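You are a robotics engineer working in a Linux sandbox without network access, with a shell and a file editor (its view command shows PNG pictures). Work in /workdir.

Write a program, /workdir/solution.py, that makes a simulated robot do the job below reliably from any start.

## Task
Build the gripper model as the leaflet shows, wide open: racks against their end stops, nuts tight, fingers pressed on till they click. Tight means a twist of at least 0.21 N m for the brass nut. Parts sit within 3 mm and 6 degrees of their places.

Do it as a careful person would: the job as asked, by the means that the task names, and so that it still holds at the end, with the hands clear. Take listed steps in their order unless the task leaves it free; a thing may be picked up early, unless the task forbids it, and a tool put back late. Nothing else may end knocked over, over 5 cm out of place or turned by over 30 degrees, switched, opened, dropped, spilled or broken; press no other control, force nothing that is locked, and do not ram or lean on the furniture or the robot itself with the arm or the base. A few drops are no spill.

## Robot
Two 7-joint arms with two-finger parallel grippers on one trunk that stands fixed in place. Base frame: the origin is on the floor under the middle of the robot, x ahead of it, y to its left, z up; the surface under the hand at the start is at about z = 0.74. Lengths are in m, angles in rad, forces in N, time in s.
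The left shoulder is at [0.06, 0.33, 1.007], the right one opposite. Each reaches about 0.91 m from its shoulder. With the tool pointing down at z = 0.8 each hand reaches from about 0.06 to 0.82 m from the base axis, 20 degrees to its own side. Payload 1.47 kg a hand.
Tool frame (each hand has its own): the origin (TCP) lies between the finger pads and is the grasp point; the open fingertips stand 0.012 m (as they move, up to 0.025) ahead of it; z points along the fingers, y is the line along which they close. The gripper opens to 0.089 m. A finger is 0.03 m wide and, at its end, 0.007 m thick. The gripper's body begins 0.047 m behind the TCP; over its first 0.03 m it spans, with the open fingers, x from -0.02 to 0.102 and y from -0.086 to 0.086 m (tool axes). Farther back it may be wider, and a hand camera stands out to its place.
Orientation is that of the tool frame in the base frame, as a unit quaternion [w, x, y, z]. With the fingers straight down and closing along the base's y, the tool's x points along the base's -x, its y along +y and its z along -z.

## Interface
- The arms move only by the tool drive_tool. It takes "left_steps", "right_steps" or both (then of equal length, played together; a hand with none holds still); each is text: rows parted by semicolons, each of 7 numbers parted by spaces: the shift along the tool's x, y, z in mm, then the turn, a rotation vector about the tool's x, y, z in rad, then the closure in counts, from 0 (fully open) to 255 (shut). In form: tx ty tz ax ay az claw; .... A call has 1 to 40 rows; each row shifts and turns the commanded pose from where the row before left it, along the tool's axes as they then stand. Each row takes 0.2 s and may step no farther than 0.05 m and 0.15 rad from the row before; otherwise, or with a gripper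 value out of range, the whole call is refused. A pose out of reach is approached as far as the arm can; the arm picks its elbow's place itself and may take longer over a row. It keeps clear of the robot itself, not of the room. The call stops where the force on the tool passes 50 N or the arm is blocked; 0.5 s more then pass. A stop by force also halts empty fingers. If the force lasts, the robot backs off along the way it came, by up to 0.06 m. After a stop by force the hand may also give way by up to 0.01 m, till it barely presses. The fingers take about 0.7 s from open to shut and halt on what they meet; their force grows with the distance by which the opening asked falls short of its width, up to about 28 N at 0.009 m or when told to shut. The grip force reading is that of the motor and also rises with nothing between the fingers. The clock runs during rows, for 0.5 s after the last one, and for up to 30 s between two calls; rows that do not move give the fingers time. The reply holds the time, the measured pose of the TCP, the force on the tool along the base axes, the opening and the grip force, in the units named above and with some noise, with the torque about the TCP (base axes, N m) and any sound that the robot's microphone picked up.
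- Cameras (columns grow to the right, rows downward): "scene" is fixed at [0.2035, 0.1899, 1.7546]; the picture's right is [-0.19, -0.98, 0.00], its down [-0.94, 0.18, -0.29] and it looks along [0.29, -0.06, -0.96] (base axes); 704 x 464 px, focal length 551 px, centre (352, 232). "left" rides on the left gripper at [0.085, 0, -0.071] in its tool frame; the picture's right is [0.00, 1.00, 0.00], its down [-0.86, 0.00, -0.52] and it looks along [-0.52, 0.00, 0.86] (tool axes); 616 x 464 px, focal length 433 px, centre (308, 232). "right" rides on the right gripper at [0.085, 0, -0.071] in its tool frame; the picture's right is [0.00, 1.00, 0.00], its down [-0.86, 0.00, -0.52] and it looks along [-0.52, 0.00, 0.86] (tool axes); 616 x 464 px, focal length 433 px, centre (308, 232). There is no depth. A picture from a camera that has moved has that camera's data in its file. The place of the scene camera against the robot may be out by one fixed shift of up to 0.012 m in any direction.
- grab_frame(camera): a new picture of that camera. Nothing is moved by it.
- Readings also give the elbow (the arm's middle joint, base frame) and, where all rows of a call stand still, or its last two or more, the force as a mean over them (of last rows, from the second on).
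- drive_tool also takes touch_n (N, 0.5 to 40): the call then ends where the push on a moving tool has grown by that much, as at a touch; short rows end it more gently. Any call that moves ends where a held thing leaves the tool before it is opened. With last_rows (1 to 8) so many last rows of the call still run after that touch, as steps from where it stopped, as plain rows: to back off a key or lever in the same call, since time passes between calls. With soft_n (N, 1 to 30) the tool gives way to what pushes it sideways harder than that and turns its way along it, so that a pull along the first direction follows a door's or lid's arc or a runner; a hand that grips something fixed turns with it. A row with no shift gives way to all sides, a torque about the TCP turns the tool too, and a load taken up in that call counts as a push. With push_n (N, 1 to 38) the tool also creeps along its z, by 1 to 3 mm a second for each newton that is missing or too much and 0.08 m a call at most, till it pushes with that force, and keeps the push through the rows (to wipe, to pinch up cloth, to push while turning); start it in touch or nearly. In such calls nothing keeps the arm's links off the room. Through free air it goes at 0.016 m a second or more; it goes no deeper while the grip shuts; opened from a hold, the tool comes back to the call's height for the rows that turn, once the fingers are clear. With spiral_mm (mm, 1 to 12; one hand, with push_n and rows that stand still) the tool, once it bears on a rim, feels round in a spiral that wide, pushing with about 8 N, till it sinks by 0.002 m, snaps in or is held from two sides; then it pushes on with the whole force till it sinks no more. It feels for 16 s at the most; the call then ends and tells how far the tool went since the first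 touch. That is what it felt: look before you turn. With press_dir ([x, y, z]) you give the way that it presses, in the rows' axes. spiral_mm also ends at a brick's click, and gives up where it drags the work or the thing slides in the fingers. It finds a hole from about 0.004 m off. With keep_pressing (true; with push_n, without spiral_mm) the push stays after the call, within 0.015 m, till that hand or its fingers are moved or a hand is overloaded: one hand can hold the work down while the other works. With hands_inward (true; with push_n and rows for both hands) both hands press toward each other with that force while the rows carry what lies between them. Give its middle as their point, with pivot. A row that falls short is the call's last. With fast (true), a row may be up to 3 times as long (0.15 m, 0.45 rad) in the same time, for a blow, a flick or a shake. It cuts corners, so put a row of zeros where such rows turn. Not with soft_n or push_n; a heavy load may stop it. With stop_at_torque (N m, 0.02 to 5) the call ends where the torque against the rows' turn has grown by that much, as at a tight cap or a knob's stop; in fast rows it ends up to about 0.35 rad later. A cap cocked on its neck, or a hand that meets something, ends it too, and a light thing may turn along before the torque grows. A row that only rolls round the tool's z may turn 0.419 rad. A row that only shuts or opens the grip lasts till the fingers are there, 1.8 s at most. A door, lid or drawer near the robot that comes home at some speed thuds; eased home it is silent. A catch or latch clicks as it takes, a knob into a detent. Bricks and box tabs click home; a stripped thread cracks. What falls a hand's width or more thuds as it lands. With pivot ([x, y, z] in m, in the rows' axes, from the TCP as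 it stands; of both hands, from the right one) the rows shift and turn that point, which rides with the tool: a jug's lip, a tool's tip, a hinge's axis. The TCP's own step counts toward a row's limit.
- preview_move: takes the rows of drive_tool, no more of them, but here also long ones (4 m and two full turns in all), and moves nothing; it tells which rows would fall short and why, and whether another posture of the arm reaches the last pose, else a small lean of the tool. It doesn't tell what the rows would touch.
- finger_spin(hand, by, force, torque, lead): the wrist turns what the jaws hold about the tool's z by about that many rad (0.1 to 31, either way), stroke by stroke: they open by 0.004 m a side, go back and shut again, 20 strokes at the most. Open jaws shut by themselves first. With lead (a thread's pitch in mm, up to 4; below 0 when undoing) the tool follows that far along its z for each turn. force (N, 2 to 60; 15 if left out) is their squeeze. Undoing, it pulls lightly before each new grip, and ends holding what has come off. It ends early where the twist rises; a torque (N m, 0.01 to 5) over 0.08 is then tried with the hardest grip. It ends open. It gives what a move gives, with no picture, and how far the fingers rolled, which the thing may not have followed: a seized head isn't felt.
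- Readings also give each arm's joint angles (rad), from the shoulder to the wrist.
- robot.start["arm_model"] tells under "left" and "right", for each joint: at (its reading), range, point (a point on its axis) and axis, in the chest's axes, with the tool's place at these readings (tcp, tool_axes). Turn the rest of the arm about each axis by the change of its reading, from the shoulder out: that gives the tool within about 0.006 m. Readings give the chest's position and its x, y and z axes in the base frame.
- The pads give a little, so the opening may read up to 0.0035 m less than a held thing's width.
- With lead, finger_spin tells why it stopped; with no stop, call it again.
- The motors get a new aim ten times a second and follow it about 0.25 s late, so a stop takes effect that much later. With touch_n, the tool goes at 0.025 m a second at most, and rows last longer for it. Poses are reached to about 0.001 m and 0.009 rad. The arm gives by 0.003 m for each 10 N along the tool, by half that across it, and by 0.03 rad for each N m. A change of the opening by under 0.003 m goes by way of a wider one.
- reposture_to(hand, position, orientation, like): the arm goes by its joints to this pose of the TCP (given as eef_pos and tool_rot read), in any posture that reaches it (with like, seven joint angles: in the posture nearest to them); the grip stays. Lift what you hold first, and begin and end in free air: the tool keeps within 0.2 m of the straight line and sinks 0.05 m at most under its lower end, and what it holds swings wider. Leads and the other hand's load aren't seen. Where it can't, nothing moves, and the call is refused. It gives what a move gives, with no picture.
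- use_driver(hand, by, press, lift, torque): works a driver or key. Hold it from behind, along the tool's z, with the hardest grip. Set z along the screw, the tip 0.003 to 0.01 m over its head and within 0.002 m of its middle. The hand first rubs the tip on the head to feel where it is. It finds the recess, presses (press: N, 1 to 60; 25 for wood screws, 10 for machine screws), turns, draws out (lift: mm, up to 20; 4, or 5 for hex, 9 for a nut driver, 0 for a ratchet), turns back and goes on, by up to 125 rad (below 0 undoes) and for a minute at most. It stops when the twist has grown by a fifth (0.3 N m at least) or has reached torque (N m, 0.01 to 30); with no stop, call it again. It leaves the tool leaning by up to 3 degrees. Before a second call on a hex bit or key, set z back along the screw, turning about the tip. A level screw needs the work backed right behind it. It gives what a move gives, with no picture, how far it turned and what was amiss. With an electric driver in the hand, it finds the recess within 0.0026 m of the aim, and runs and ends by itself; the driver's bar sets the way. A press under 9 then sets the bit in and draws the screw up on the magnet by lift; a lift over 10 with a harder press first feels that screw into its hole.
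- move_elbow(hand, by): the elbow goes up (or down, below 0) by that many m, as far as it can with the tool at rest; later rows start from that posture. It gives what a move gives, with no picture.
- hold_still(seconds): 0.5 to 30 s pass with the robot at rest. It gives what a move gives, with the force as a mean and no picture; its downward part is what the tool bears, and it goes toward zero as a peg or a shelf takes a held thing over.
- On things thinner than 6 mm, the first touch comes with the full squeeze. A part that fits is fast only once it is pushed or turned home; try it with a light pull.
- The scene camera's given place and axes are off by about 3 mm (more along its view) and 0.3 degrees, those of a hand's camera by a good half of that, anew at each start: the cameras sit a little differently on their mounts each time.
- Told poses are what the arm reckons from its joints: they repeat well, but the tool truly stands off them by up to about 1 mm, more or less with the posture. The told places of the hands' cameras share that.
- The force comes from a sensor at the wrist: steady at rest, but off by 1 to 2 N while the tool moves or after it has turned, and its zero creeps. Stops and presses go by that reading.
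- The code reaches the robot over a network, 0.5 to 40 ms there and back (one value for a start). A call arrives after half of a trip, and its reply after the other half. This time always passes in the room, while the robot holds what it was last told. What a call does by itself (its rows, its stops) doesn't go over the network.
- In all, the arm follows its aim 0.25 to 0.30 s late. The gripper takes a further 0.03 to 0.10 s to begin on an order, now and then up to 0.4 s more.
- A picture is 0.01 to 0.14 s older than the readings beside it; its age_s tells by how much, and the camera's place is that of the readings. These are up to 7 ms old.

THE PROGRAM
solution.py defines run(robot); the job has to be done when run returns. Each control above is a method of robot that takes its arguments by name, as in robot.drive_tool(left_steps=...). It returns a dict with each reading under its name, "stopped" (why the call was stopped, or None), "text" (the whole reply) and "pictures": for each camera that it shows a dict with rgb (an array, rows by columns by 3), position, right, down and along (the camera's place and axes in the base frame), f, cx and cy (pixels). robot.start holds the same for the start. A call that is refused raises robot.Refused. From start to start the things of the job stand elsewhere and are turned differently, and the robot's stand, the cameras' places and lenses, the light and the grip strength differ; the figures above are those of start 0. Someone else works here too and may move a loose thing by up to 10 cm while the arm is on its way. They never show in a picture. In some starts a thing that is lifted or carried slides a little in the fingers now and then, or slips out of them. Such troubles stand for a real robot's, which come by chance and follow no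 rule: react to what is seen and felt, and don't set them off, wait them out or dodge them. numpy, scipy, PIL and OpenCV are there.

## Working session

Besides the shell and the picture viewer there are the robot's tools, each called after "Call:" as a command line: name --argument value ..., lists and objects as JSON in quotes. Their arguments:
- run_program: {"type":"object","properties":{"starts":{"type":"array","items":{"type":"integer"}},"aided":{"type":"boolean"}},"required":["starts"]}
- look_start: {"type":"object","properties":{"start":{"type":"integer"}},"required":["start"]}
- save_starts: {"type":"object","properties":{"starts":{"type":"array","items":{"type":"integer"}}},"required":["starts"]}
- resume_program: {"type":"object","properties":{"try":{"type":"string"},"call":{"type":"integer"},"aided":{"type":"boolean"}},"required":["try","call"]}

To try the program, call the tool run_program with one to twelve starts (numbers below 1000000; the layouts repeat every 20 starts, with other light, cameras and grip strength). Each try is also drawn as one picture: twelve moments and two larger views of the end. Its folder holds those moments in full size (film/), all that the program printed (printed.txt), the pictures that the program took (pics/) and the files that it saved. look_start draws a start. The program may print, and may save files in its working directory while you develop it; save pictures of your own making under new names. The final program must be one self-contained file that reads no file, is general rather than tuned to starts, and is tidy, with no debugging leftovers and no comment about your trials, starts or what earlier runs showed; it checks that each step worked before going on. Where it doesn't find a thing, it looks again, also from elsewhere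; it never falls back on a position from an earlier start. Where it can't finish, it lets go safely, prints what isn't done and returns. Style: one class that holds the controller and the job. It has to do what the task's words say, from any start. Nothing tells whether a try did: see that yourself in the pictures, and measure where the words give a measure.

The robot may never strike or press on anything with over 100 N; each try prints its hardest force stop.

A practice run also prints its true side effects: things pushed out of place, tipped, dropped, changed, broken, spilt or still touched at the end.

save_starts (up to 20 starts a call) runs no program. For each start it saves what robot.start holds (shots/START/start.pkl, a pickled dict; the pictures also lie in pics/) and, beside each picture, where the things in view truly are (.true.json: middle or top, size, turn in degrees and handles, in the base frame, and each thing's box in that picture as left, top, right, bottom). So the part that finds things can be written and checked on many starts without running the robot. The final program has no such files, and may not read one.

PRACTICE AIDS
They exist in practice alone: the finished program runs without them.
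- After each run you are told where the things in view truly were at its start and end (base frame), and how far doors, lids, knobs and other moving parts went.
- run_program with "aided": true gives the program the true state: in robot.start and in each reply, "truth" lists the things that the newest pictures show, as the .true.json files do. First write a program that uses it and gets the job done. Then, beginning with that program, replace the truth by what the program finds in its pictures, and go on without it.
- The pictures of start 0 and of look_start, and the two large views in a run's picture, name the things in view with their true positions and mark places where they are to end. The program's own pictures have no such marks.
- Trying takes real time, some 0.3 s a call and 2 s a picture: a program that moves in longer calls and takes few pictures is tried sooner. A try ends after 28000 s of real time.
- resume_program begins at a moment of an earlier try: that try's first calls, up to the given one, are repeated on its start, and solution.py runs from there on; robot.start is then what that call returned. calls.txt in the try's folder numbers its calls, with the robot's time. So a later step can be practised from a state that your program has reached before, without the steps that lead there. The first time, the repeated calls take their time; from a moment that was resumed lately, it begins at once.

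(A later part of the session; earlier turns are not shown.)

Call:
run_program --starts '[66,69,75,76]' --aided true

```text
start 66: the program ran to its end; ended at 1371 s after 811 calls; force stops 0; side effects: none; picture: runs/023_start66/film.png
truly, at the start (base frame, m): gripper housing middle [0.423, 0.028, 0.791], turned -94.0 degrees; thrust ring middle [0.42, 0.18, 0.756], turned -16.0 degrees; pinion middle [0.297, -0.234, 0.76], turned 129.0 degrees; cover plate middle [0.304, 0.244, 0.756], turned -178.0 degrees; guide bar middle [0.522, 0.277, 0.76], turned 70.0 degrees; gear rack middle [0.438, 0.26, 0.77], turned -88.0 degrees; finger pad middle [0.486, 0.155, 0.763], turned -152.0 degrees; guide bar middle [0.262, -0.106, 0.76], turned 156.0 degrees; gear rack middle [0.461, -0.132, 0.77], turned 165.0 degrees; finger pad middle [0.238, 0.076, 0.751], turned -30.0 degrees; brass nut middle [0.285, 0.334, 0.759], turned 14.0 degrees; gripper finger middle [0.368, 0.388, 0.772], turned -102.0 degrees; brass nut middle [0.228, -0.227, 0.747], turned -138.0 degrees; gripper finger middle [0.361, -0.26, 0.777], turned 177.0 degrees; gripper kit board middle [0.4, 0.05, 0.746], turned -90.0 degrees; gripper leaflet middle [0.693, 0.044, 0.873], turned -93.0 degrees
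truly, at the end (base frame, m): gripper housing middle [0.422, 0.031, 0.791], turned -95.0 degrees; pinion middle [0.422, 0.031, 0.814], turned 144.0 degrees; cover plate middle [0.423, 0.032, 0.818], turned -95.0 degrees; guide bar middle [0.379, 0.035, 0.806], turned 85.0 degrees; gear rack middle [0.411, 0.046, 0.816], turned -95.0 degrees; finger pad middle [0.42, 0.004, 0.869], turned -95.0 degrees; guide bar middle [0.466, 0.027, 0.806], turned 85.0 degrees; gear rack middle [0.433, 0.017, 0.816], turned 85.0 degrees; finger pad middle [0.424, 0.059, 0.869], turned 84.0 degrees; brass nut middle [0.379, 0.035, 0.83], turned -125.0 degrees; gripper finger middle [0.419, -0.011, 0.849], turned 85.0 degrees; brass nut middle [0.466, 0.027, 0.83], turned 167.0 degrees; gripper finger middle [0.426, 0.074, 0.849], turned -95.0 degrees; yellow plug middle [0.477, 0.427, 0.746], turned -11.0 degrees; yellow lead middle [0.495, 0.545, 0.742]; yellow plug middle [0.512, 0.427, 0.746], turned -42.0 degrees
[ 0.    2.47 13.47] 14 16 lean 45 to [ 428.55 -210.33  752.  ] yaw 20.0 tilt 0.0
[1271] pre [0.1 0.3] 0.7
[1274] gripped 13.9 of 14 off [ 0.3  -0.9   0.76] [ 0.  -0.3 -0.1]
[1275] lift [-0.1 -0.2 -0.2]
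[1281] hold [ 0.25 -0.41 -0.45] 0.58 free [ 0.24 -0.41 -0.66] [ 0.   -0.79 -0.19] 0.63
[1284] set down [-0.41  1.51  0.33] [0.  0.  0.2]
[1293] SHORT 8 [ 428.5  -210.05  856.03] yaw 100.0 tilt 172.0 [ 428.5 -202.2  856.9] yaw 99.5 tilt 170.8 [-0.831, -0.204, 1.093, 2.489, 0.487, 0.798, -1.834] 324 time_s: 1293.0
left_eef_pos: [0.3021, 0.4704, 1.0597]
left_tool_rot: [-0.002, 0.965, -0.261, -0.001]
left_wrist_force: [10.8, 4.2, -5.5]
left_torque: [-0.64, 1.62, 0.0]
left_width: 0.0887
left_grasp_force: 0.0
left_joint angles: [1.251, 0.422, -2.149, 1.97, -2.791, -1.419, 1.62]
left_elbow: [0.131, 
[1300] inspect right pad 0.75 0.65 [ 428.12 -208.48  773.87] yaw 18.7 tilt 180.0
[1318] slot [1.   1.05 0.91 0.8 ] 4 True [-1. -0.  0.  1.]
[1325] direct right [0. 0. 3.] 14 16 lean 0 to [425.22  56.79 857.4 ] yaw 86.3 tilt 0.3
[1330] pre [0. 0.] 0.69
[1334] gripped 13.9 of 14 off [-0.17 -0.22 -0.05] [ 0.  -0.2 -0.2]
[1335] lift [-0.1 -0.2 -0.2]
[1340] hold [-0.06 -0.   -0.1 ] 0.61 free [ 0.43  0.   -0.28] [-0.    2.32  0.06] 0.63
[1340] track [ 1.55  2.13 -0.76] [421.54  31.5  798.17] yaw 84.7 tilt 0.2 0.63 1
[1340] measure finger [42.41 -0.07 26.04] yaw 180.0 tilt 0.0 [0.71 0.34 0.36 0.33]
[1341] hold [ 0.04  0.   -0.4 ] 0.6 free [ 0.57 -0.   -0.61] [ 0.    2.35 -0.02] 0.63
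[1341] track [-0.04  0.05 -0.17] [421.58  31.54 798.34] yaw 84.7 tilt 0.3 0.63 1
[1341] measure finger [42.39 -0.13 26.04] yaw -180.0 tilt 0.0 [0.75 0.37 0.4  0.35]
[1343] hover [-0.28 -0.53 -0.3 ]
[1346] sink 18 [ 0.96  0.61 -1.4 ] [-3.  -6.6 14.6] [-0.1, 0.23, 0.05] []
[1346] eased [ 0.76  0.61 -1.3 ] [-0.2 -3.4  6.5]
[1347] eased [ 0.76  0.61 -1.3 ] [-0.3 -1.7  2.6]
[1348] eased [ 0.76  0.51 -1.2 ] [ 0.3 -0.4  0.3]
[1350] pushed 0.3 -1.0 []
[1352] track [ 0.02  0.02 -0.34] [421.57  31.56 798.68] yaw 84.8 tilt 0.3 0.57 1
[1352] measure finger [42.41  0.45 26.04] yaw 180.0 tilt 0.0 [0.77 0.59 0.5  0.33]
[1352] measure pad [27.62  0.73 60.05] yaw 179.6 tilt 0.0 [0.69]
[1352] slide pad 0.2
[1352] DONE pad
[1366] track [-0.95 -0.46  0.33] [422.55  31.78 798.22] yaw 84.9 tilt 0.2 0.49 1
[1366] measure finger [-43.02  -0.21  26.04] yaw -0.0 tilt 0.0 [0.58 0.57 0.53 0.36]
[1366] measure pad [-27.91  -0.08  60.04] yaw -0.1 tilt 0.0 [0.27]
[1366] slide pad -0.4
[1366] DONE pad
The gripper model is built.

start 69: the program ran to its end; ended at 1067 s after 519 calls; force stops 0; side effects: none; picture: runs/023_start69/film.png
truly, at the start (base frame, m): gripper housing middle [0.475, 0.1, 0.791], turned -90.0 degrees; thrust ring middle [0.329, 0.201, 0.744], turned 44.0 degrees; pinion middle [0.485, -0.241, 0.754], turned 99.0 degrees; cover plate middle [0.598, 0.054, 0.756], turned 13.0 degrees; guide bar middle [0.603, 0.258, 0.76], turned 72.0 degrees; gear rack middle [0.594, 0.42, 0.77], turned 53.0 degrees; finger pad middle [0.421, -0.008, 0.763], turned 112.0 degrees; guide bar middle [0.649, -0.13, 0.76], turned 112.0 degrees; gear rack middle [0.538, -0.11, 0.77], turned 87.0 degrees; finger pad middle [0.322, -0.023, 0.751], turned -109.0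 degrees; brass nut middle [0.354, 0.447, 0.747], turned -71.0 degrees; gripper finger middle [0.445, 0.328, 0.777], turned 34.0 degrees; brass nut middle [0.332, -0.141, 0.747], turned 48.0 degrees; gripper finger middle [0.46, -0.167, 0.777], turned 2.0 degrees; gripper kit board middle [0.5, 0.1, 0.746], turned -90.0 degrees
truly, at the end (base frame, m): gripper housing middle [0.475, 0.101, 0.791], turned -90.0 degrees; pinion middle [0.475, 0.101, 0.814], turned 59.0 degrees; cover plate middle [0.475, 0.1, 0.818], turned 91.0 degrees; guide bar middle [0.431, 0.1, 0.806], turned 90.0 degrees; gear rack middle [0.486, 0.087, 0.816], turned 90.0 degrees; finger pad middle [0.475, 0.073, 0.869], turned 90.0 degrees; guide bar middle [0.519, 0.101, 0.806], turned 90.0 degrees; gear rack middle [0.464, 0.114, 0.816], turned -90.0 degrees; finger pad middle [0.475, 0.128, 0.869], turned 89.0 degrees; brass nut middle [0.432, 0.101, 0.83], turned 145.0 degrees; gripper finger middle [0.475, 0.058, 0.849], turned 90.0 degrees; brass nut middle [0.518, 0.101, 0.83], turned -4.0 degrees; gripper finger middle [0.475, 0.143, 0.849], turned -90.0 degrees; yellow plug middle [0.577, 0.477, 0.746], turned -11.0 degrees; yellow plug middle [0.612, 0.477, 0.746], turned -42.0 degrees
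5] 14 16 lean 30 to [ 410.68 -161.03  752.  ] yaw -20.0 tilt 0.0
[956] pre [0.3 0. ] 0.58
[960] gripped 14.3 of 14 off [ 0.1  -0.59 -0.47] [0.1 0.1 0. ]
[961] lift [-0.1 -0.2 -0.2]
[967] hold [-1.32 -0.36  0.62] 0.44 free [-3.9  -0.24  2.83] [ 0.   -3.54 -0.13] 0.5
[970] set down [-0.07 -0.11 -0.25] [0.2 0.  0.2]
[983] inspect right pad 0.68 0.63 [ 414.63 -149.28  764.05] yaw -18.5 tilt 90.0
[989] slot [0.26 1.01 0.8  0.8 ] 3 True [ 0. -1. -0.  1.]
[993] regrip right [ 0.    2.47 13.47] 14 16 lean 45 to [ 425.68 -161.05  752.  ] yaw 40.0 tilt 0.0
[998] pre [1.7 0.7] 0.58
[1001] gripped 13.9 of 14 off [-0.64 -0.43  0.2 ] [-0.1 -0.1  0.1]
[1002] lift [ 0.   0.  -0.1]
[1008] hold [-0.87  0.06  0.48] 0.08 free [-2.59  0.07 -0.93] [ 0.   -0.58 -0.08] 0.48
[1012] set down [-0.21  0.16  1.05] [-0.1  0.3  0.1]
[1024] inspect right pad 0.63 0.66 [ 432.56 -170.02  763.61] yaw -141.9 tilt 90.0
[1033] slot [1.04 1.02 1.08 0.8 ] 4 True [ 0. -1. -0.  1.]
[1033] direct right [0. 0. 3.] 14 16 lean 0 to [476.48 128.41 858.94] yaw 89.6 tilt 0.2
[1037] pre [0.1 0.2] 0.6
[1041] gripped 13.9 of 14 off [ 0.93 -0.27  0.58] [-0.1  0.   0. ]
[1042] lift [0.2 0.  0. ]
[1048] hold [-0.97  0.   -0.13] 0.29 free [-0.99  0.   -0.25] [ 0.    0.28 -0.02] 0.42
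[1048] track [-0.42 -0.1  -0.4 ] [475.51 100.93 799.34] yaw 89.7 tilt 0.2 0.59 1
[1048] measure finger [42.43 -0.74 26.03] yaw 179.7 tilt 0.0 [0.65 0.34 0.32 0.27]
[1050] hold [-1.57 -0.    0.25] 0.57 free [-1.57 -0.    0.33] [-0.    0.71  0.06] 0.54
[1050] track [0.03 0.   0.03] [475.54 100.92 799.31] yaw 89.7 tilt 0.1 0.59 1
[1050] measure finger [42.4  -0.75 26.03] yaw 179.6 tilt 0.0 [0.68 0.32 0.34 0.29]
[1052] hover [ 0.44 -0.09  0.98]
[1054] sink 18 [ 1.18 -0.09 -1.22] [-1.4 -2.2  9.9] [-0.02, 0.03, 0.0] []
[1055] eased [ 1.18  0.11 -1.22] [-0.7 -1.3  7.4]
[1056] eased [ 1.08  0.11 -1.12] [-0.1 -0.4  4.5]
[1057] eased [ 0.28  0.21 -0.92] [0.3 0.2 2.5]
[1058] pushed 0.3 -0.3 []
[1061] track [ 0.04 -0.32  0.15] [475.58 101.24 799.16] yaw 89.7 tilt 0.1 0.59 1
[1061] measure finger [42.43 -0.56 26.03] yaw -180.0 tilt 0.0 [0.79 0.59 0.48 0.31]
[1061] measure pad [27.66 -0.67 60.03] yaw 179.1 tilt 0.0 [0.59]
[1061] slide pad 0.2
[1061] DONE pad
[1061] track [0.07 0.05 0.1 ] [475.65 101.19 799.05] yaw 89.7 tilt 0.1 0.58 1
[1061] measure finger [-42.24  -0.02  26.06] yaw -0.6 tilt 0.1 [0.64 0.32 0.28 0.23]
[1061] measure pad [-27.3    0.3   60.07] yaw 1.5 tilt 0.1 [0.3]
[1061] slide pad 0.3
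[1061] DONE pad
The gripper model is built.

start 75: the program ran to its end; ended at 990 s after 476 calls; force stops 0; side effects: none; picture: runs/023_start75/film.png
truly, at the start (base frame, m): gripper housing middle [0.51, -0.039, 0.791], turned 94.0 degrees; thrust ring middle [0.655, 0.342, 0.744], turned 43.0 degrees; pinion middle [0.5, -0.34, 0.754], turned 143.0 degrees; cover plate middle [0.673, -0.056, 0.756], turned -21.0 degrees; guide bar middle [0.459, 0.149, 0.76], turned -26.0 degrees; gear rack middle [0.595, 0.234, 0.77], turned 19.0 degrees; finger pad middle [0.386, -0.13, 0.751], turned 145.0 degrees; guide bar middle [0.651, 0.126, 0.76], turned -16.0 degrees; gear rack middle [0.588, -0.21, 0.77], turned 87.0 degrees; finger pad middle [0.38, -0.197, 0.751], turned 56.0 degrees; brass nut middle [0.425, 0.352, 0.747], turned -81.0 degrees; gripper finger middle [0.484, 0.342, 0.771], turned 59.0 degrees; brass nut middle [0.417, -0.273, 0.759], turned -26.0 degrees; gripper finger middle [0.494, -0.264, 0.777], turned 26.0 degrees; gripper kit board middle [0.55, 0.0, 0.746], turned -90.0 degrees; yellow plug middle [0.627, 0.377, 0.746], turned -11.0 degrees
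truly, at the end (base frame, m): gripper housing middle [0.51, -0.039, 0.791], turned 94.0 degrees; pinion middle [0.51, -0.039, 0.814], turned 93.0 degrees; cover plate middle [0.511, -0.039, 0.818], turned -86.0 degrees; guide bar middle [0.554, -0.036, 0.806], turned -87.0 degrees; gear rack middle [0.522, -0.051, 0.816], turned 94.0 degrees; finger pad middle [0.509, -0.011, 0.869], turned 93.0 degrees; guide bar middle [0.467, -0.042, 0.806], turned -86.0 degrees; gear rack middle [0.499, -0.026, 0.816], turned -87.0 degrees; finger pad middle [0.512, -0.067, 0.869], turned -87.0 degrees; brass nut middle [0.467, -0.042, 0.83], turned 146.0 degrees; gripper finger middle [0.508, 0.004, 0.849], turned -87.0 degrees; brass nut middle [0.554, -0.036, 0.83], turned -122.0 degrees; gripper finger middle [0.513, -0.081, 0.849], turned 93.0 degrees
aw -0.6 tilt 0.0 [0.72 0.35 0.3  0.32]
[929] hold [-0.75 -0.41  1.14] 0.55 free [-1.11 -0.42  1.43] [ 0.   -0.61 -0.02] 0.57
[929] track [-0.01 -0.19  0.12] [509.88 -39.19 797.98] yaw 93.5 tilt 0.2 0.63 1
[929] measure finger [-42.19  -0.13  26.03] yaw -0.6 tilt 0.0 [0.72 0.4  0.39 0.3 ]
[930] hover [ 0.23  0.24 -0.4 ]
[934] sink 18 [ 0.4   0.31 -0.3 ] [-3.8 -2.7 13.2] [-0.12, 0.11, -0.02] []
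[934] eased [ 0.4   0.31 -0.3 ] [-1.  -0.7  6.6]
[935] eased [ 0.4   0.31 -0.2 ] [ 0.5 -0.3  3.1]
[936] eased [-0.    0.31 -0.1 ] [1.  0.4 2.2]
[938] pushed 0.9 -1.1 []
[941] track [ 0.23 -0.07 -0.24] [510.11 -39.11 798.22] yaw 93.4 tilt 0.2 0.63 1
[941] measure finger [-42.19  -0.01  26.03] yaw -0.6 tilt 0.0 [0.81 0.49 0.49 0.28]
[941] measure pad [-27.35   0.49  60.03] yaw -0.3 tilt 0.0 [0.57]
[941] slide pad 0.4
[941] DONE pad
[950] inspect right pad 0.66 0.68 [ 385.71 -130.15  739.86] yaw 144.5 tilt 0.0
[959] slot [1.03 1.   0.96 0.8 ] 4 True [ 0. -1. -0.  1.]
[959] direct right [-0.  -0.  14.5] 14 16 lean 0 to [508.89 -11.7  858.29] yaw 93.4 tilt 0.2
[963] pre [0.2 0. ] 0.65
[967] gripped 14.0 of 14 off [0.89 0.01 0.33] [-0.3  0.2  0.3]
[968] lift [ 0.  -0.2 -0.1]
[973] hold [-0.45 -0.24  0.31] 0.57 free [-0.64 -0.21  0.27] [ 0.   -1.34 -0.03] 0.6
[973] track [-0.18  0.08  0.03] [509.94 -39.2  798.18] yaw 93.3 tilt 0.3 0.64 1
[973] measure finger [42.85 -0.27 26.04] yaw 179.3 tilt 0.0 [0.7  0.35 0.32 0.31]
[974] hold [-0.65 -0.16  0.51] 0.55 free [-0.99 -0.15  0.56] [-0.   -1.65 -0.  ] 0.58
[974] track [-0.15  0.04  0.01] [509.8  -39.25 798.18] yaw 93.3 tilt 0.2 0.63 1
[974] measure finger [42.8  -0.29 26.03] yaw 179.4 tilt 0.0 [0.7  0.33 0.37 0.31]
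[976] hover [-0.47 -0.05  0.27]
[979] sink 18 [ 0.99  0.09 -0.83] [-2.5 -2.6 11.4] [-0.09, 0.22, 0.01] []
[980] eased [ 0.89  0.09 -0.83] [-1.1 -1.   6.8]
[980] eased [ 0.99  0.19 -0.83] [-1.3 -1.   4.1]
[981] eased [ 0.59  0.09 -0.73] [0.  0.  2.7]
[983] pushed 0.2 -0.4 []
[985] track [ 0.06 -0.07  0.04] [509.85 -39.18 798.13] yaw 93.3 tilt 0.2 0.62 1
[985] measure finger [42.58 -0.87 26.03] yaw 179.5 tilt 0.0 [0.85 0.63 0.57 0.35]
[985] measure pad [27.96 -0.24 60.04] yaw 179.4 tilt 0.0 [0.57]
[985] slide pad -0.0
[985] DONE pad
[985] track [-0.02  0.04 -0.13] [509.84 -39.22 798.27] yaw 93.4 tilt 0.2 0.63 1
[985] measure finger [-42.13  -0.11  26.02] yaw -0.5 tilt 0.0 [0.7  0.41 0.35 0.26]
[985] measure pad [-27.43   0.44  60.03] yaw 2.0 tilt 0.0 [0.35]
[985] slide pad 0.5
[985] DONE pad
The gripper model is built.

start 76: the program ran to its end; ended at 1083 s after 538 calls; force stops 0; side effects: none; picture: runs/023_start76/film.png
truly, at the start (base frame, m): gripper housing middle [0.392, 0.014, 0.791], turned 103.0 degrees; thrust ring middle [0.269, -0.183, 0.744], turned -82.0 degrees; pinion middle [0.555, -0.325, 0.758], turned -25.0 degrees; cover plate middle [0.551, 0.04, 0.756], turned 172.0 degrees; guide bar middle [0.509, 0.314, 0.76], turned -32.0 degrees; gear rack middle [0.488, 0.21, 0.77], turned -88.0 degrees; finger pad middle [0.573, 0.153, 0.763], turned -72.0 degrees; guide bar middle [0.368, -0.183, 0.76], turned -140.0 degrees; gear rack middle [0.488, -0.21, 0.77], turned 87.0 degrees; finger pad middle [0.613, -0.132, 0.751], turned 71.0 degrees; brass nut middle [0.306, 0.28, 0.759], turned -65.0 degrees; gripper finger middle [0.399, 0.241, 0.777], turned 91.0 degrees; brass nut middle [0.336, -0.289, 0.759],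 turned 0.0 degrees; gripper finger middle [0.472, -0.363, 0.751], turned -170.0 degrees; gripper kit board middle [0.45, 0.0, 0.746], turned -90.0 degrees
truly, at the end (base frame, m): gripper housing middle [0.391, 0.014, 0.791], turned 103.0 degrees; pinion middle [0.391, 0.014, 0.814], turned -48.0 degrees; cover plate middle [0.392, 0.014, 0.818], turned 103.0 degrees; guide bar middle [0.434, 0.024, 0.806], turned -77.0 degrees; gear rack middle [0.378, 0.025, 0.816], turned -77.0 degrees; finger pad middle [0.396, -0.013, 0.869], turned 103.0 degrees; guide bar middle [0.349, 0.004, 0.806], turned -77.0 degrees; gear rack middle [0.405, 0.004, 0.816], turned 102.0 degrees; finger pad middle [0.386, 0.042, 0.869], turned 103.0 degrees; brass nut middle [0.434, 0.024, 0.83], turned 127.0 degrees; gripper finger middle [0.382, 0.056, 0.849], turned -77.0 degrees; brass nut middle [0.349, 0.005, 0.83], turned -82.0 degrees; gripper finger middle [0.4, -0.027, 0.849], turned 103.0 degrees; yellow plug middle [0.527, 0.377, 0.746], turned -11.0 degrees; yellow lead middle [0.545, 0.495, 0.742]; yellow plug middle [0.562, 0.377, 0.746], turned -42.0 degrees
3, 0.02, 0.01] []
[961] pushed 0.9 -0.7 []
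[963] track [ 0.09 -0.21  0.29] [390.53  14.46 797.85] yaw 102.3 tilt 0.2 0.59 1
[963] measure finger [-42.13   1.45  26.06] yaw -0.1 tilt 0.1 [0.82 0.59 0.54 0.33]
[963] measure pad [-27.44   1.86  60.08] yaw -0.1 tilt 0.1 [0.71]
[963] slide pad 0.4
[963] DONE pad
[979] inspect right pad 0.62 0.65 [ 623.9  -136.19  750.57] yaw -108.7 tilt 90.0
[994] slot [0.95 1.   0.44 0.8 ] 4 True [-0. -1.  0.  1.]
[999] regrip right [-0.  -3.5 11. ] 14 16 lean 0 to [ 427.71 -228.08  762.9 ] yaw -40.0 tilt 90.0
[1005] pre [0.2 0. ] 0.52
[1008] gripped 14.1 of 14 off [ 0.57 -0.74 -0.51] [-0.1 -0.1  0.2]
[1009] lift [ 0.3  0.2 -0.2]
[1015] hold [ 1.36  0.28 -0.52] 0.23 free [-1.35  0.34  4.81] [ 0.    4.03 -0.03] 0.51
[1018] set down [ 0.36  0.13 -0.69] [0.  0.  0.7]
[1030] inspect right pad 0.65 0.74 [ 435.67 -218.97  751.68] yaw 140.2 tilt 0.0
[1039] slot [1.07 1.01 1.07 0.8 ] 4 True [ 0. -1. -0.  1.]
[1039] direct right [0. 0. 3.] 14 16 lean 0 to [384.84  41.31 857.92] yaw 102.3 tilt 0.2
[1043] pre [0.1 0.3] 0.71
[1046] gripped 14.1 of 14 off [ 0.31 -0.05  1.48] [0.  0.3 0.1]
[1047] lift [-0.2 -0.7  0. ]
[1052] hold [-0.57  0.   -0.08] 0.58 free [-0.68  0.   -0.04] [ 0.   -0.29 -0.12] 0.59
[1052] track [1.61 0.92 0.22] [392.31  13.91 797.63] yaw 103.0 tilt 0.2 0.65 1
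[1052] measure finger [42.8  -0.38 26.03] yaw 180.0 tilt 0.0 [0.75 0.33 0.35 0.3 ]
[1053] hold [-0.33  0.   -0.05] 0.45 free [ 0.65  0.   -1.59] [-0.   -1.19  0.02] 0.44
[1053] track [-0.07 -0.08 -0.03] [392.22  13.97 797.65] yaw 103.1 tilt 0.2 0.62 1
[1053] measure finger [42.75 -0.49 26.03] yaw 180.0 tilt 0.0 [0.73 0.36 0.34 0.32]
[1055] hover [ 0.26  0.19 -0.33]
[1058] sink 18 [ 0.6   0.15 -1.23] [-3.3 -5.3 14.7] [-0.2, 0.11, 0.03] []
[1059] eased [ 0.2   0.15 -1.13] [-0.8 -1.5  5.6]
[1059] eased [ 0.3   0.15 -1.13] [-1.4 -1.1  4.3]
[1060] eased [ 0.2   0.15 -1.03] [-0.3  0.1  0.9]
[1062] pushed 0.3 -1.4 []
[1064] track [ 0.03 -0.1  -0.4 ] [392.23  14.06 798.05] yaw 103.1 tilt 0.1 0.61 1
[1064] measure finger [42.57 -0.63 26.03] yaw -179.7 tilt 0.0 [0.84 0.64 0.54 0.32]
[1064] measure pad [27.95 -0.48 60.04] yaw -179.8 tilt 0.0 [0.57]
[1064] slide pad 0.0
[1064] DONE pad
[1078] track [0.84 1.36 0.49] [390.67  14.53 797.68] yaw 102.5 tilt 0.1 0.55 1
[1078] measure finger [-42.38   1.42  26.05] yaw -0.8 tilt 0.1 [0.64 0.5  0.63 0.31]
[1078] measure pad [-27.58   1.07  60.07] yaw 0.1 tilt 0.1 [0.38]
[1078] slide pad 0.2
[1078] DONE pad
The gripper model is built.
```

```bash
cd /workdir; for d in runs/023_start*; do echo "== $d"; grep -E "Trying|Stopped|SHORT|met|undo|regrip|spiral|stock" $d/printed.txt | cut -c1-250 | head -60; done; grep -n "left_wrist_force" runs/023_start66/printed.txt | head; grep -c reposture runs/023_start66/calls.txt
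```

```text
== runs/023_start66
[158] SHORT 14 [ 225.79 -226.43  841.08] yaw 120.0 tilt 172.0 [ 226.1 -227.3  855.3] yaw 120.0 tilt 172.0 [-2.271, 1.079, 2.546, 3.077, -0.428, 1.093, -1.328] 153 time_s: 157.7
[170] stock [('bar', 0.84), ('cover', 0.81), ('pinion', 0.77), ('bar', 0.74), ('rack', 0.74), ('finger', 0.74), ('finger', 0.73), ('rack', 0.71), ('pad', 0.68), ('ring', 0.65), ('pad', 0.67), ('nut', 0.74), ('nut', 0.79)] missing []
[327] spiral [-0.36 -0.4   1.57] stopped in row 3 (right hand): it sank and bears again, or is held from two sides; the commanded pose is now the measured one
Trying again: the fingers did not close well on the nut.
[508] stock [('finger', 0.75), ('finger', 0.75), ('nut', 0.72), ('nut', 0.71), ('pad', 0.66), ('pad', 0.67)] missing []
[1003] regrip left [ 6.95 -0.03 11.  ] 22 16 lean 30 to [361.31 202.8  758.9 ] yaw -50.0 tilt 90.0
[1029] SHORT 18 [355.71 226.16 800.8 ] yaw -50.0 tilt 120.0 [354.9 225.9 819.2] yaw -49.8 tilt 119.8 [-0.442, 0.571, -0.065, 3.011, -1.18, -1.216, -0.452] 117 time_s: 1028.7
Trying again: it found no way there; nothing moved.
Trying again: the pad is stuck.
[1063] stock [('pad', 0.66)] missing []
[1113] regrip right [ 0.87  0.5  11.  ] 22 16 lean 30 to [ 420.16 -203.29  758.9 ] yaw -130.0 tilt 90.0
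[1165] regrip right [ 3.03  0.   12.75] 22 16 lean 30 to [ 428.55 -210.33  752.  ] yaw -120.0 tilt 0.0
[1222] regrip right [ 0.    3.03 12.75] 14 16 lean 30 to [ 428.55 -210.33  752.  ] yaw 140.0 tilt 0.0
[1265] regrip right [ 0.    2.47 13.47] 14 16 lean 45 to [ 428.55 -210.33  752.  ] yaw 20.0 tilt 0.0
[1293] SHORT 8 [ 428.5  -210.05  856.03] yaw 100.0 tilt 172.0 [ 428.5 -202.2  856.9] yaw 99.5 tilt 170.8 [-0.831, -0.204, 1.093, 2.489, 0.487, 0.798, -1.834] 324 time_s: 1293.0
== runs/023_start69
[133] stock [('finger', 0.77), ('bar', 0.76), ('pinion', 0.75), ('nut', 0.74), ('rack', 0.72), ('bar', 0.72), ('cover', 0.71), ('finger', 0.68), ('nut', 0.68), ('rack', 0.65), ('pad', 0.63), ('ring', 0.78), ('pad', 0.61)] missing []
[289] spiral [-0.98  0.07  0.48] stopped in row 3 (right hand): it sank and bears again, or is held from two sides; the commanded pose is now the measured one
[902] regrip right [-0.   -3.03 12.75] 14 16 lean 30 to [ 410.68 -161.03  752.  ] yaw -20.0 tilt 0.0
[948] regrip right [-0.   -3.03 12.75] 14 16 lean 30 to [ 410.68 -161.03  752.  ] yaw -20.0 tilt 0.0
[993] regrip right [ 0.    2.47 13.47] 14 16 lean 45 to [ 425.68 -161.05  752.  ] yaw 40.0 tilt 0.0
== runs/023_start75
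[127] stock [('cover', 0.84), ('bar', 0.84), ('bar', 0.82), ('pinion', 0.79), ('finger', 0.74), ('nut', 0.73), ('finger', 0.73), ('rack', 0.73), ('nut', 0.7), ('pad', 0.68), ('rack', 0.67), ('pad', 0.66), ('ring', 0.76)] missing []
Trying again: the bar has moved.
[278] stock [('cover', 0.85), ('bar', 0.81), ('bar', 0.76), ('nut', 0.74), ('finger', 0.74), ('nut', 0.73), ('rack', 0.71), ('pad', 0.7), ('pad', 0.66), ('rack', 0.64), ('finger', 0.59)] missing []
[345] spiral [0.01 0.58 1.09] stopped in row 3 (left hand): it sank and bears again, or is held from two sides; the commanded pose is now the measured one
== runs/023_start76
[146] stock [('bar', 0.83), ('pinion', 0.79), ('bar', 0.78), ('finger', 0.74), ('cover', 0.72), ('nut', 0.69), ('rack', 0.67), ('finger', 0.67), ('rack', 0.67), ('pad', 0.65), ('ring', 0.73), ('pad', 0.64), ('nut', 0.79)] missing []
[253] spiral [-0.13  0.01  0.56] stopped in row 3 (right hand): it sank and bears again, or is held from two sides; the commanded pose is now the measured one
[389] met [ 0.21 -0.54 -4.  ] [0.  0.5 1.3] [-0.03, 0.05, -0.01] []
[391] met [ 0.43 -0.48 -4.1 ] [-0.2  0.6  1.5] [-0.03, 0.08, -0.01] []
Trying again: the fingers met something on their way to the cover.
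[420] stock [('cover', 0.75), ('finger', 0.72), ('nut', 0.71), ('finger', 0.71), ('nut', 0.66), ('pad', 0.65), ('pad', 0.62)] missing []
[804] regrip right [ 0.    3.87 12.7 ] 42 16 lean 30 to [ 434.8  -239.69  752.  ] yaw -40.0 tilt 0.0
[999] regrip right [-0.  -3.5 11. ] 14 16 lean 0 to [ 427.71 -228.08  762.9 ] yaw -40.0 tilt 90.0
12:left_wrist_force: [8.0, 2.9, -3.2]
250:left_wrist_force: [11.1, 4.4, -2.0]
296:left_wrist_force: [10.8, 4.2, -5.5]
1
```

View /workdir/runs/023_start66/film.png

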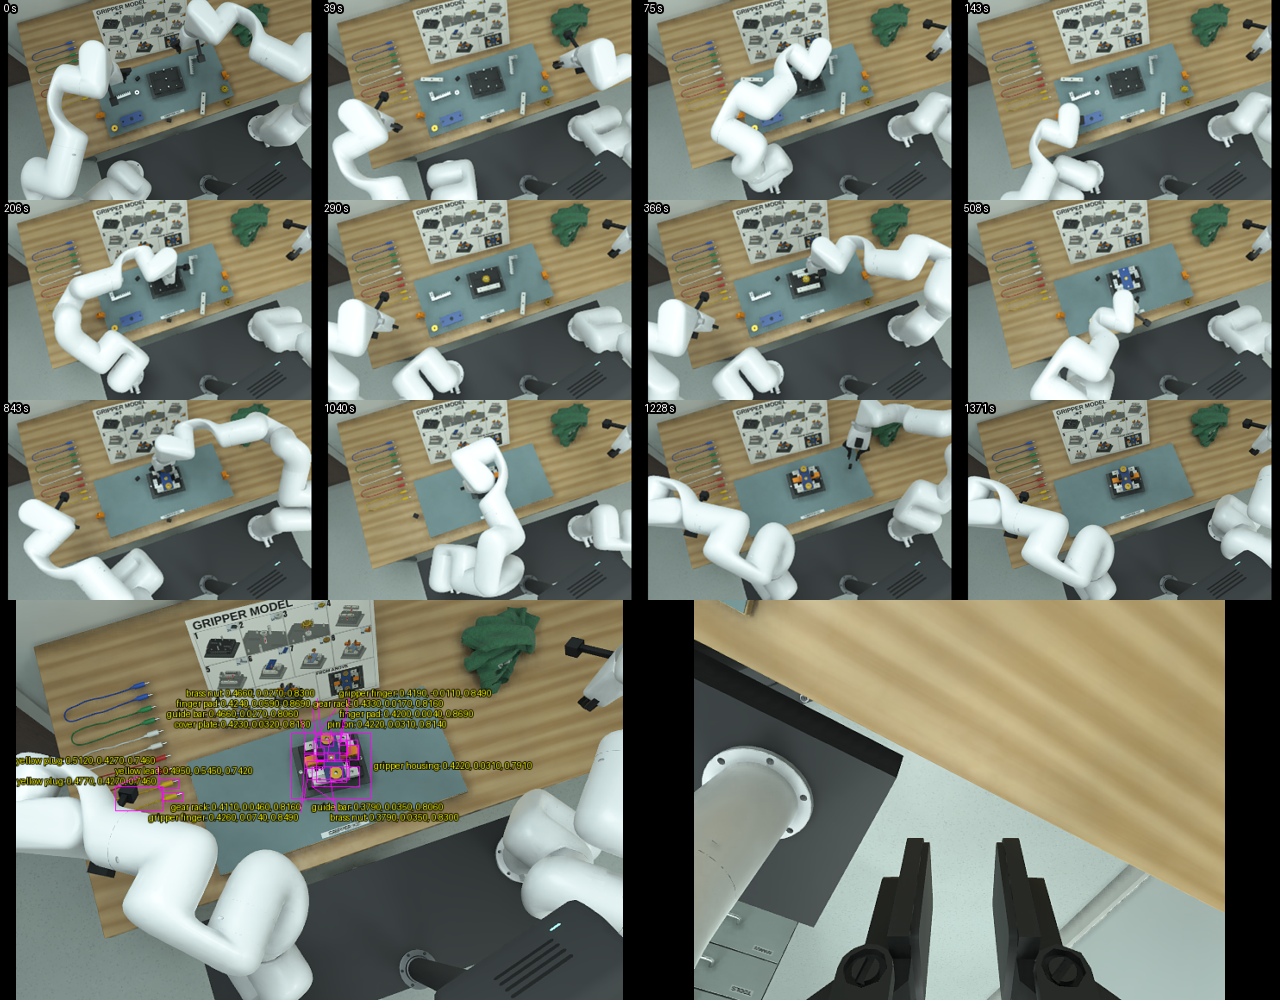

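```bash
cd /workdir; sed -n '8,24p;238,275p' runs/023_start66/printed.txt | cut -c1-250; grep -B8 -A3 "did not close" runs/023_start66/printed.txt | cut -c1-200;  grep -A12 "did not close" runs/023_start66/printed.txt | cut -c1-200 | grep -E "inspect|direct|pre|grip"; echo; grep -B5 -A12 "\[389\] met" runs/023_start76/printed.txt | cut -c1-200
```

```text
[143] inspect left nut 0.54 0.74 [285.26 334.17 752.36] yaw 14.2 tilt 0.0
[158] SHORT 14 [ 225.79 -226.43  841.08] yaw 120.0 tilt 172.0 [ 226.1 -227.3  855.3] yaw 120.0 tilt 172.0 [-2.271, 1.079, 2.546, 3.077, -0.428, 1.093, -1.328] 153 time_s: 157.7
left_eef_pos: [0.3004, 0.4712, 1.0597]
left_tool_rot: [0.002, 0.966, -0.26, 0.0]
left_wrist_force: [8.0, 2.9, -3.2]
left_torque: [-0.45, 1.19, 0.0]
left_width: 0.0887
left_grasp_force: 0.1
left_joint angles: [-2.072, 1.36, 2.435, 2.265, -0.78, 2.021, -0.044]
left_elbow: [-0.044, 0.59, 
[170] inspect right nut 0.52 0.79 [ 227.94 -227.05  740.8 ] yaw 11.3 tilt 0.0
[170] stock [('bar', 0.84), ('cover', 0.81), ('pinion', 0.77), ('bar', 0.74), ('rack', 0.74), ('finger', 0.74), ('finger', 0.73), ('rack', 0.71), ('pad', 0.68), ('ring', 0.65), ('pad', 0.67), ('nut', 0.74), ('nut', 0.79)] missing []
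[182] inspect left ring 0.65 0.71 [420.41 180.38 752.37] yaw -1.0 tilt 0.0
[182] direct left [-0.   0.   1.5] 22 16 lean 0 to [423.14  28.53 797.8 ] yaw -33.7 tilt 0.2
[190] pre [0.1 0.6] 0.69
[194] gripped 21.3 of 22 off [-0.26 -1.26  0.59] [-0.2 -0.4  0.5]
[195] lift [-0.4 -0.5 -0.1]
[984] measure pad [-27.89  -0.79  60.05] yaw 0.4 tilt 0.0 [0.55]
[984] slide pad -0.0
[984] DONE pad
[993] inspect left pad 0.67 0.66 [232.9   67.11 750.92] yaw 150.4 tilt 90.0
[1003] slot [1.06 0.98 0.68 0.8 ] 4 False [ 0. -1. -0.  1.]
[1003] regrip left [ 6.95 -0.03 11.  ] 22 16 lean 30 to [361.31 202.8  758.9 ] yaw -50.0 tilt 90.0
[1014] pre [0.3 0.2] 0.47
[1018] gripped 21.9 of 22 off [ 0.48 -0.01 -0.1 ] [-0.3 -0.2  0.1]
[1019] lift [-0.1  0.   0. ]
[1029] SHORT 18 [355.71 226.16 800.8 ] yaw -50.0 tilt 120.0 [354.9 225.9 819.2] yaw -49.8 tilt 119.8 [-0.442, 0.571, -0.065, 3.011, -1.18, -1.216, -0.452] 117 time_s: 1028.7
left_eef_pos: [0.3549, 0.2259, 0.8192]
left_tool_rot: [0.212, 0.785, -0.365, 0.455]
left_wrist_force: [11.1, 4.4, -2.0]
left_torque: [-0.53, 0.64, -1.46]
left_width: 0.0219
left_grasp_force: 27.7
left_joint angles: [-0.442, 0.571, -0.065, 3.011, -1.18, -1.216, -0.452]
left_elbow: [0.2
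Trying again: it found no way there; nothing moved.
[1033] lift [11.3  4.1 -5.7]
Trying again: the pad is stuck.
[1063] housing [422.86  29.23 798.  ] yaw 86.2 tilt 0.0 0.79 0.53
[1063] stock [('pad', 0.66)] missing []
[1078] inspect left pad 0.66 0.65 [369.39 397.61 747.76] yaw 73.1 tilt 90.0
[1110] slot [0.93 0.89 0.9  0.8 ] 5 True [-0. -0.  0.  0.]
[1113] regrip right [ 0.87  0.5  11.  ] 22 16 lean 30 to [ 420.16 -203.29  758.9 ] yaw -130.0 tilt 90.0
[1122] pre [0.8 0.4] 0.74
[1125] gripped 21.9 of 22 off [ 0.2  -0.43  0.56] [-0.2 -0.1  0. ]
[1126] lift [ 0.  -0.2 -0.1]
[1133] hold [-0.84 -0.09 -0.07] 0.6 free [ 3.28 -0.42 -4.55] [ 0.   -6.91 -0.01] 0.62
[1136] set down [-0.06 -0.43  1.  ] [0.  0.  0.1]
[1148] inspect right pad 0.65 0.78 [ 419.72 -204.43  759.36] yaw 126.5 tilt 90.0
[1158] slot [0.43 0.8  0.8  0.8 ] 3 True [ 0. -0. -0.  0.]
[1165] regrip right [ 3.03  0.   12.75] 22 16 lean 30 to [ 428.55 -210.33  752.  ] yaw -120.0 tilt 0.0
[1171] pre [0.5 0.1] 0.74
[1175] gripped 21.9 of 22 off [0.12 0.37 0.11] [0.1 0.1 0.1]
[1176] lift [ 0.1 -0.1  0.1]
[1182] hold [-1.05 -0.18  0.66] 0.7 free [-9.44  0.23  8.47] [-0.01 -7.46  0.26] 0.58
[438] track [-0.15 -0.04 -0.1 ] [422.77  28.46 798.28] yaw 86.4 tilt 0.5 0.53 1
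[438] measure cover [ 0.15 -0.11 16.  ] yaw 89.9 tilt 0.0 [0.73]
[438] slide cover -0.0
[438] DONE cover
[448] inspect left nut 0.74 0.76 [285.   334.55 751.83] yaw 14.5 tilt 0.0
[448] direct left [-0.  0.  2.] 29 16 lean 0 to [379.48  31.28 822.66] yaw -33.7 tilt 0.5
[453] pre [0.1 0.1] 0.7
[458] gripped 0.0 of 29 off [ 0.54  0.41 -0.26] [-0.4 -0.3  0.2]
Trying again: the fingers did not close well on the nut.
[487] housing [422.8   28.22 798.  ] yaw 86.3 tilt 0.0 0.83 0.57
[508] inspect left pad 0.59 0.67 [232.62  67.09 750.8 ] yaw 150.0 tilt 90.0
[508] stock [('finger', 0.75), ('finger', 0.75), ('nut', 0.72), ('nut', 0.71), ('pad', 0.66), ('pad', 0.67)] missing []
[508] inspect left pad 0.59 0.67 [232.62  67.09 750.8 ] yaw 150.0 tilt 90.0
[516] inspect left nut 0.72 0.74 [291.08 243.75 752.28] yaw 8.9 tilt 0.0
[516] direct left [-0.  0.  2.] 29 16 lean 0 to [379.48  31.28 822.66] yaw -3.7 tilt 0.5
[521] pre [0.1 0.3] 0.69
[525] gripped 28.7 of 29 off [ 0.38 -0.36  0.34] [ 0.   0.  -0.3]

[373] slide rack 0.4
[373] DONE rack
[382] inspect left cover 0.72 0.88 [550.16  40.17 751.78] yaw 81.4 tilt 0.0
[382] direct left [0.  0.  1.5] 48 16 lean 0 to [391.35  14.02 814.28] yaw 12.6 tilt 0.7
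[386] pre [0.4 0. ] 0.88
[389] met [ 0.21 -0.54 -4.  ] [0.  0.5 1.3] [-0.03, 0.05, -0.01] []
[391] met [ 0.43 -0.48 -4.1 ] [-0.2  0.6  1.5] [-0.03, 0.08, -0.01] []
Trying again: the fingers met something on their way to the cover.
[420] housing [391.57  14.49 798.  ] yaw 103.0 tilt 0.0 0.74 0.45
[420] stock [('cover', 0.75), ('finger', 0.72), ('nut', 0.71), ('finger', 0.71), ('nut', 0.66), ('pad', 0.65), ('pad', 0.62)] missing []
[433] inspect right cover 0.75 0.86 [529.92 -23.75 751.76] yaw 81.3 tilt 0.0
[433] direct right [0.  0.  1.5] 48 16 lean 0 to [391.35  14.02 814.28] yaw 12.6 tilt 0.7
[437] pre [0.1 0.1] 0.91
[441] gripped 48.1 of 48 off [ 0.19 -0.08 -0.11] [-0.2 -0.3  0.8]
[442] lift [-0.2  0.  -0.7]
[447] hold [ 0.5  -0.08 -0.21] 0.83 free [ 0.49 -0.08 -0.21] [ 0.01 -0.05  0.04] 0.83
[447] track [ 1.54  0.01 -0.02] [392.67  14.3  798.28] yaw 103.1 tilt 0.7 0.57 1
[448] hold [ 0.06 -0.19 -0.4 ] 0.83 free [ 0.05 -0.19 -0.38] [ 0.01 -0.14 -0.06] 0.83
```

```bash
cd /workdir; head -5 runs/023_start66/calls.txt | cut -c1-300; awk '$0 ~ / 10[1-4][0-9]\./' runs/023_start66/calls.txt | cut -c1-200 | head -50; ls runs/023_start66
```

```text
1 8.8 s drive_tool
2 8.8 s preview_move
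3 15.1 s drive_tool
4 15.2 s grab_frame
5 18.4 s drive_tool
500 1013.5 s drive_tool
501 1014.4 s drive_tool
502 1014.4 s grab_frame
503 1017.2 s drive_tool
504 1018.1 s drive_tool
505 1019.2 s drive_tool
506 1020.3 s drive_tool
507 1028.7 s drive_tool
508 1032.2 s drive_tool
509 1033.2 s drive_tool
510 1034.6 s drive_tool
511 1035.5 s drive_tool
512 1037.3 s drive_tool
513 1037.3 s preview_move
514 1040.5 s drive_tool
515 1041.9 s drive_tool
516 1041.9 s grab_frame
517 1041.9 s preview_move
518 1044.3 s drive_tool
519 1044.3 s grab_frame
520 1044.4 s preview_move
521 1046.1 s drive_tool
522 1046.2 s grab_frame
523 1046.2 s preview_move
524 1048.6 s drive_tool
525 1048.6 s grab_frame
calls.txt
film
film.png
pics
printed.txt
shots.pkl
solution.py
```

```bash
cd /workdir; awk '$0 ~ /^\[1(1[4-9]|2[0-9]|3[0-2])[0-9]\]/' runs/023_start66/printed.txt | cut -c1-170 | grep -vE "lift|pre "; echo;  awk '$0 ~ /^\[(8[89]|9[0-9]|10[0-3])[0-9]\]/' runs/023_start69/printed.txt | cut -c1-170 | grep -vE "lift|pre "; grep -h -A4 "SHORT" runs/02*/printed.txt | grep wrist_force
```

```text
[1148] inspect right pad 0.65 0.78 [ 419.72 -204.43  759.36] yaw 126.5 tilt 90.0
[1158] slot [0.43 0.8  0.8  0.8 ] 3 True [ 0. -0. -0.  0.]
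[1165] regrip right [ 3.03  0.   12.75] 22 16 lean 30 to [ 428.55 -210.33  752.  ] yaw -120.0 tilt 0.0
[1175] gripped 21.9 of 22 off [0.12 0.37 0.11] [0.1 0.1 0.1]
[1182] hold [-1.05 -0.18  0.66] 0.7 free [-9.44  0.23  8.47] [-0.01 -7.46  0.26] 0.58
[1186] set down [-0.73  0.75  0.12] [-0.2 -0.2  0.3]
[1198] inspect right pad 0.78 0.73 [ 427.8  -210.19  751.54] yaw 59.3 tilt 0.0
[1219] slot [0.63 0.99 1.01 0.8 ] 4 False [ 0. -1. -0.  1.]
[1222] regrip right [ 0.    3.03 12.75] 14 16 lean 30 to [ 428.55 -210.33  752.  ] yaw 140.0 tilt 0.0
[1231] gripped 14.5 of 14 off [ 0.41  0.26 -0.11] [ 0.1 -0.1 -0.2]
[1238] hold [-1.33  0.36  0.88] 0.27 free [-3.4   0.41  1.94] [-0.   -3.74  0.24] 0.58
[1242] set down [ 0.44 -0.03 -2.39] [-0.1 -0.2  1. ]
[1255] inspect right pad 0.73 0.75 [ 435.87 -203.34  762.57] yaw -42.4 tilt 90.0
[1262] slot [0.21 1.   0.8  0.8 ] 3 True [-0. -1.  0.  1.]
[1265] regrip right [ 0.    2.47 13.47] 14 16 lean 45 to [ 428.55 -210.33  752.  ] yaw 20.0 tilt 0.0
[1274] gripped 13.9 of 14 off [ 0.3  -0.9   0.76] [ 0.  -0.3 -0.1]
[1281] hold [ 0.25 -0.41 -0.45] 0.58 free [ 0.24 -0.41 -0.66] [ 0.   -0.79 -0.19] 0.63
[1284] set down [-0.41  1.51  0.33] [0.  0.  0.2]
[1293] SHORT 8 [ 428.5  -210.05  856.03] yaw 100.0 tilt 172.0 [ 428.5 -202.2  856.9] yaw 99.5 tilt 170.8 [-0.831, -0.204, 1.093, 2.489, 0.487, 0.798, -1.834] 324 time_s: 
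[1300] inspect right pad 0.75 0.65 [ 428.12 -208.48  773.87] yaw 18.7 tilt 180.0
[1318] slot [1.   1.05 0.91 0.8 ] 4 True [-1. -0.  0.  1.]
[1325] direct right [0. 0. 3.] 14 16 lean 0 to [425.22  56.79 857.4 ] yaw 86.3 tilt 0.3

[882] track [ 0.05 -0.08 -0.22] [475.93 100.82 798.94] yaw 89.6 tilt 0.2 0.6 1
[882] measure finger [-42.34  -0.02  26.06] yaw -0.7 tilt 0.1 [0.8  0.57 0.49 0.3 ]
[882] measure pad [-27.44  -0.1   60.08] yaw -0.5 tilt 0.1 [0.55]
[882] slide pad 0.2
[882] DONE pad
[892] inspect right pad 0.61 0.61 [322.92 -21.71 762.89] yaw 70.1 tilt 180.0
[898] slot [1.02 0.31 0.8  0.8 ] 3 True [-1.  0. -0.  1.]
[902] regrip right [-0.   -3.03 12.75] 14 16 lean 30 to [ 410.68 -161.03  752.  ] yaw -20.0 tilt 0.0
[912] gripped 14.3 of 14 off [-0.27 -0.24  0.3 ] [-0.2 -0.3 -0.2]
[920] hold [-0.58 -0.27  0.78] 0.52 free [-1.56 -0.24  1.45] [ 0.   -1.66 -0.17] 0.5
[923] set down [ 0.67 -0.27 -0.35] [0.3 0.  0.4]
[936] inspect right pad 0.61 0.68 [ 411.24 -159.5   752.42] yaw -17.9 tilt 0.0
[948] slot [1.06 1.   0.79 0.8 ] 4 False [ 0. -1. -0.  1.]
[948] regrip right [-0.   -3.03 12.75] 14 16 lean 30 to [ 410.68 -161.03  752.  ] yaw -20.0 tilt 0.0
[960] gripped 14.3 of 14 off [ 0.1  -0.59 -0.47] [0.1 0.1 0. ]
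[967] hold [-1.32 -0.36  0.62] 0.44 free [-3.9  -0.24  2.83] [ 0.   -3.54 -0.13] 0.5
[970] set down [-0.07 -0.11 -0.25] [0.2 0.  0.2]
[983] inspect right pad 0.68 0.63 [ 414.63 -149.28  764.05] yaw -18.5 tilt 90.0
[989] slot [0.26 1.01 0.8  0.8 ] 3 True [ 0. -1. -0.  1.]
[993] regrip right [ 0.    2.47 13.47] 14 16 lean 45 to [ 425.68 -161.05  752.  ] yaw 40.0 tilt 0.0
[1001] gripped 13.9 of 14 off [-0.64 -0.43  0.2 ] [-0.1 -0.1  0.1]
[1008] hold [-0.87  0.06  0.48] 0.08 free [-2.59  0.07 -0.93] [ 0.   -0.58 -0.08] 0.48
[1012] set down [-0.21  0.16  1.05] [-0.1  0.3  0.1]
[1024] inspect right pad 0.63 0.66 [ 432.56 -170.02  763.61] yaw -141.9 tilt 90.0
[1033] slot [1.04 1.02 1.08 0.8 ] 4 True [ 0. -1. -0.  1.]
[1033] direct right [0. 0. 3.] 14 16 lean 0 to [476.48 128.41 858.94] yaw 89.6 tilt 0.2
left_wrist_force: [0.4, 0.0, -0.2]
left_wrist_force: [0.1, 0.1, 0.0]
left_wrist_force: [8.0, 2.9, -3.2]
left_wrist_force: [11.1, 4.4, -2.0]
left_wrist_force: [10.8, 4.2, -5.5]
```

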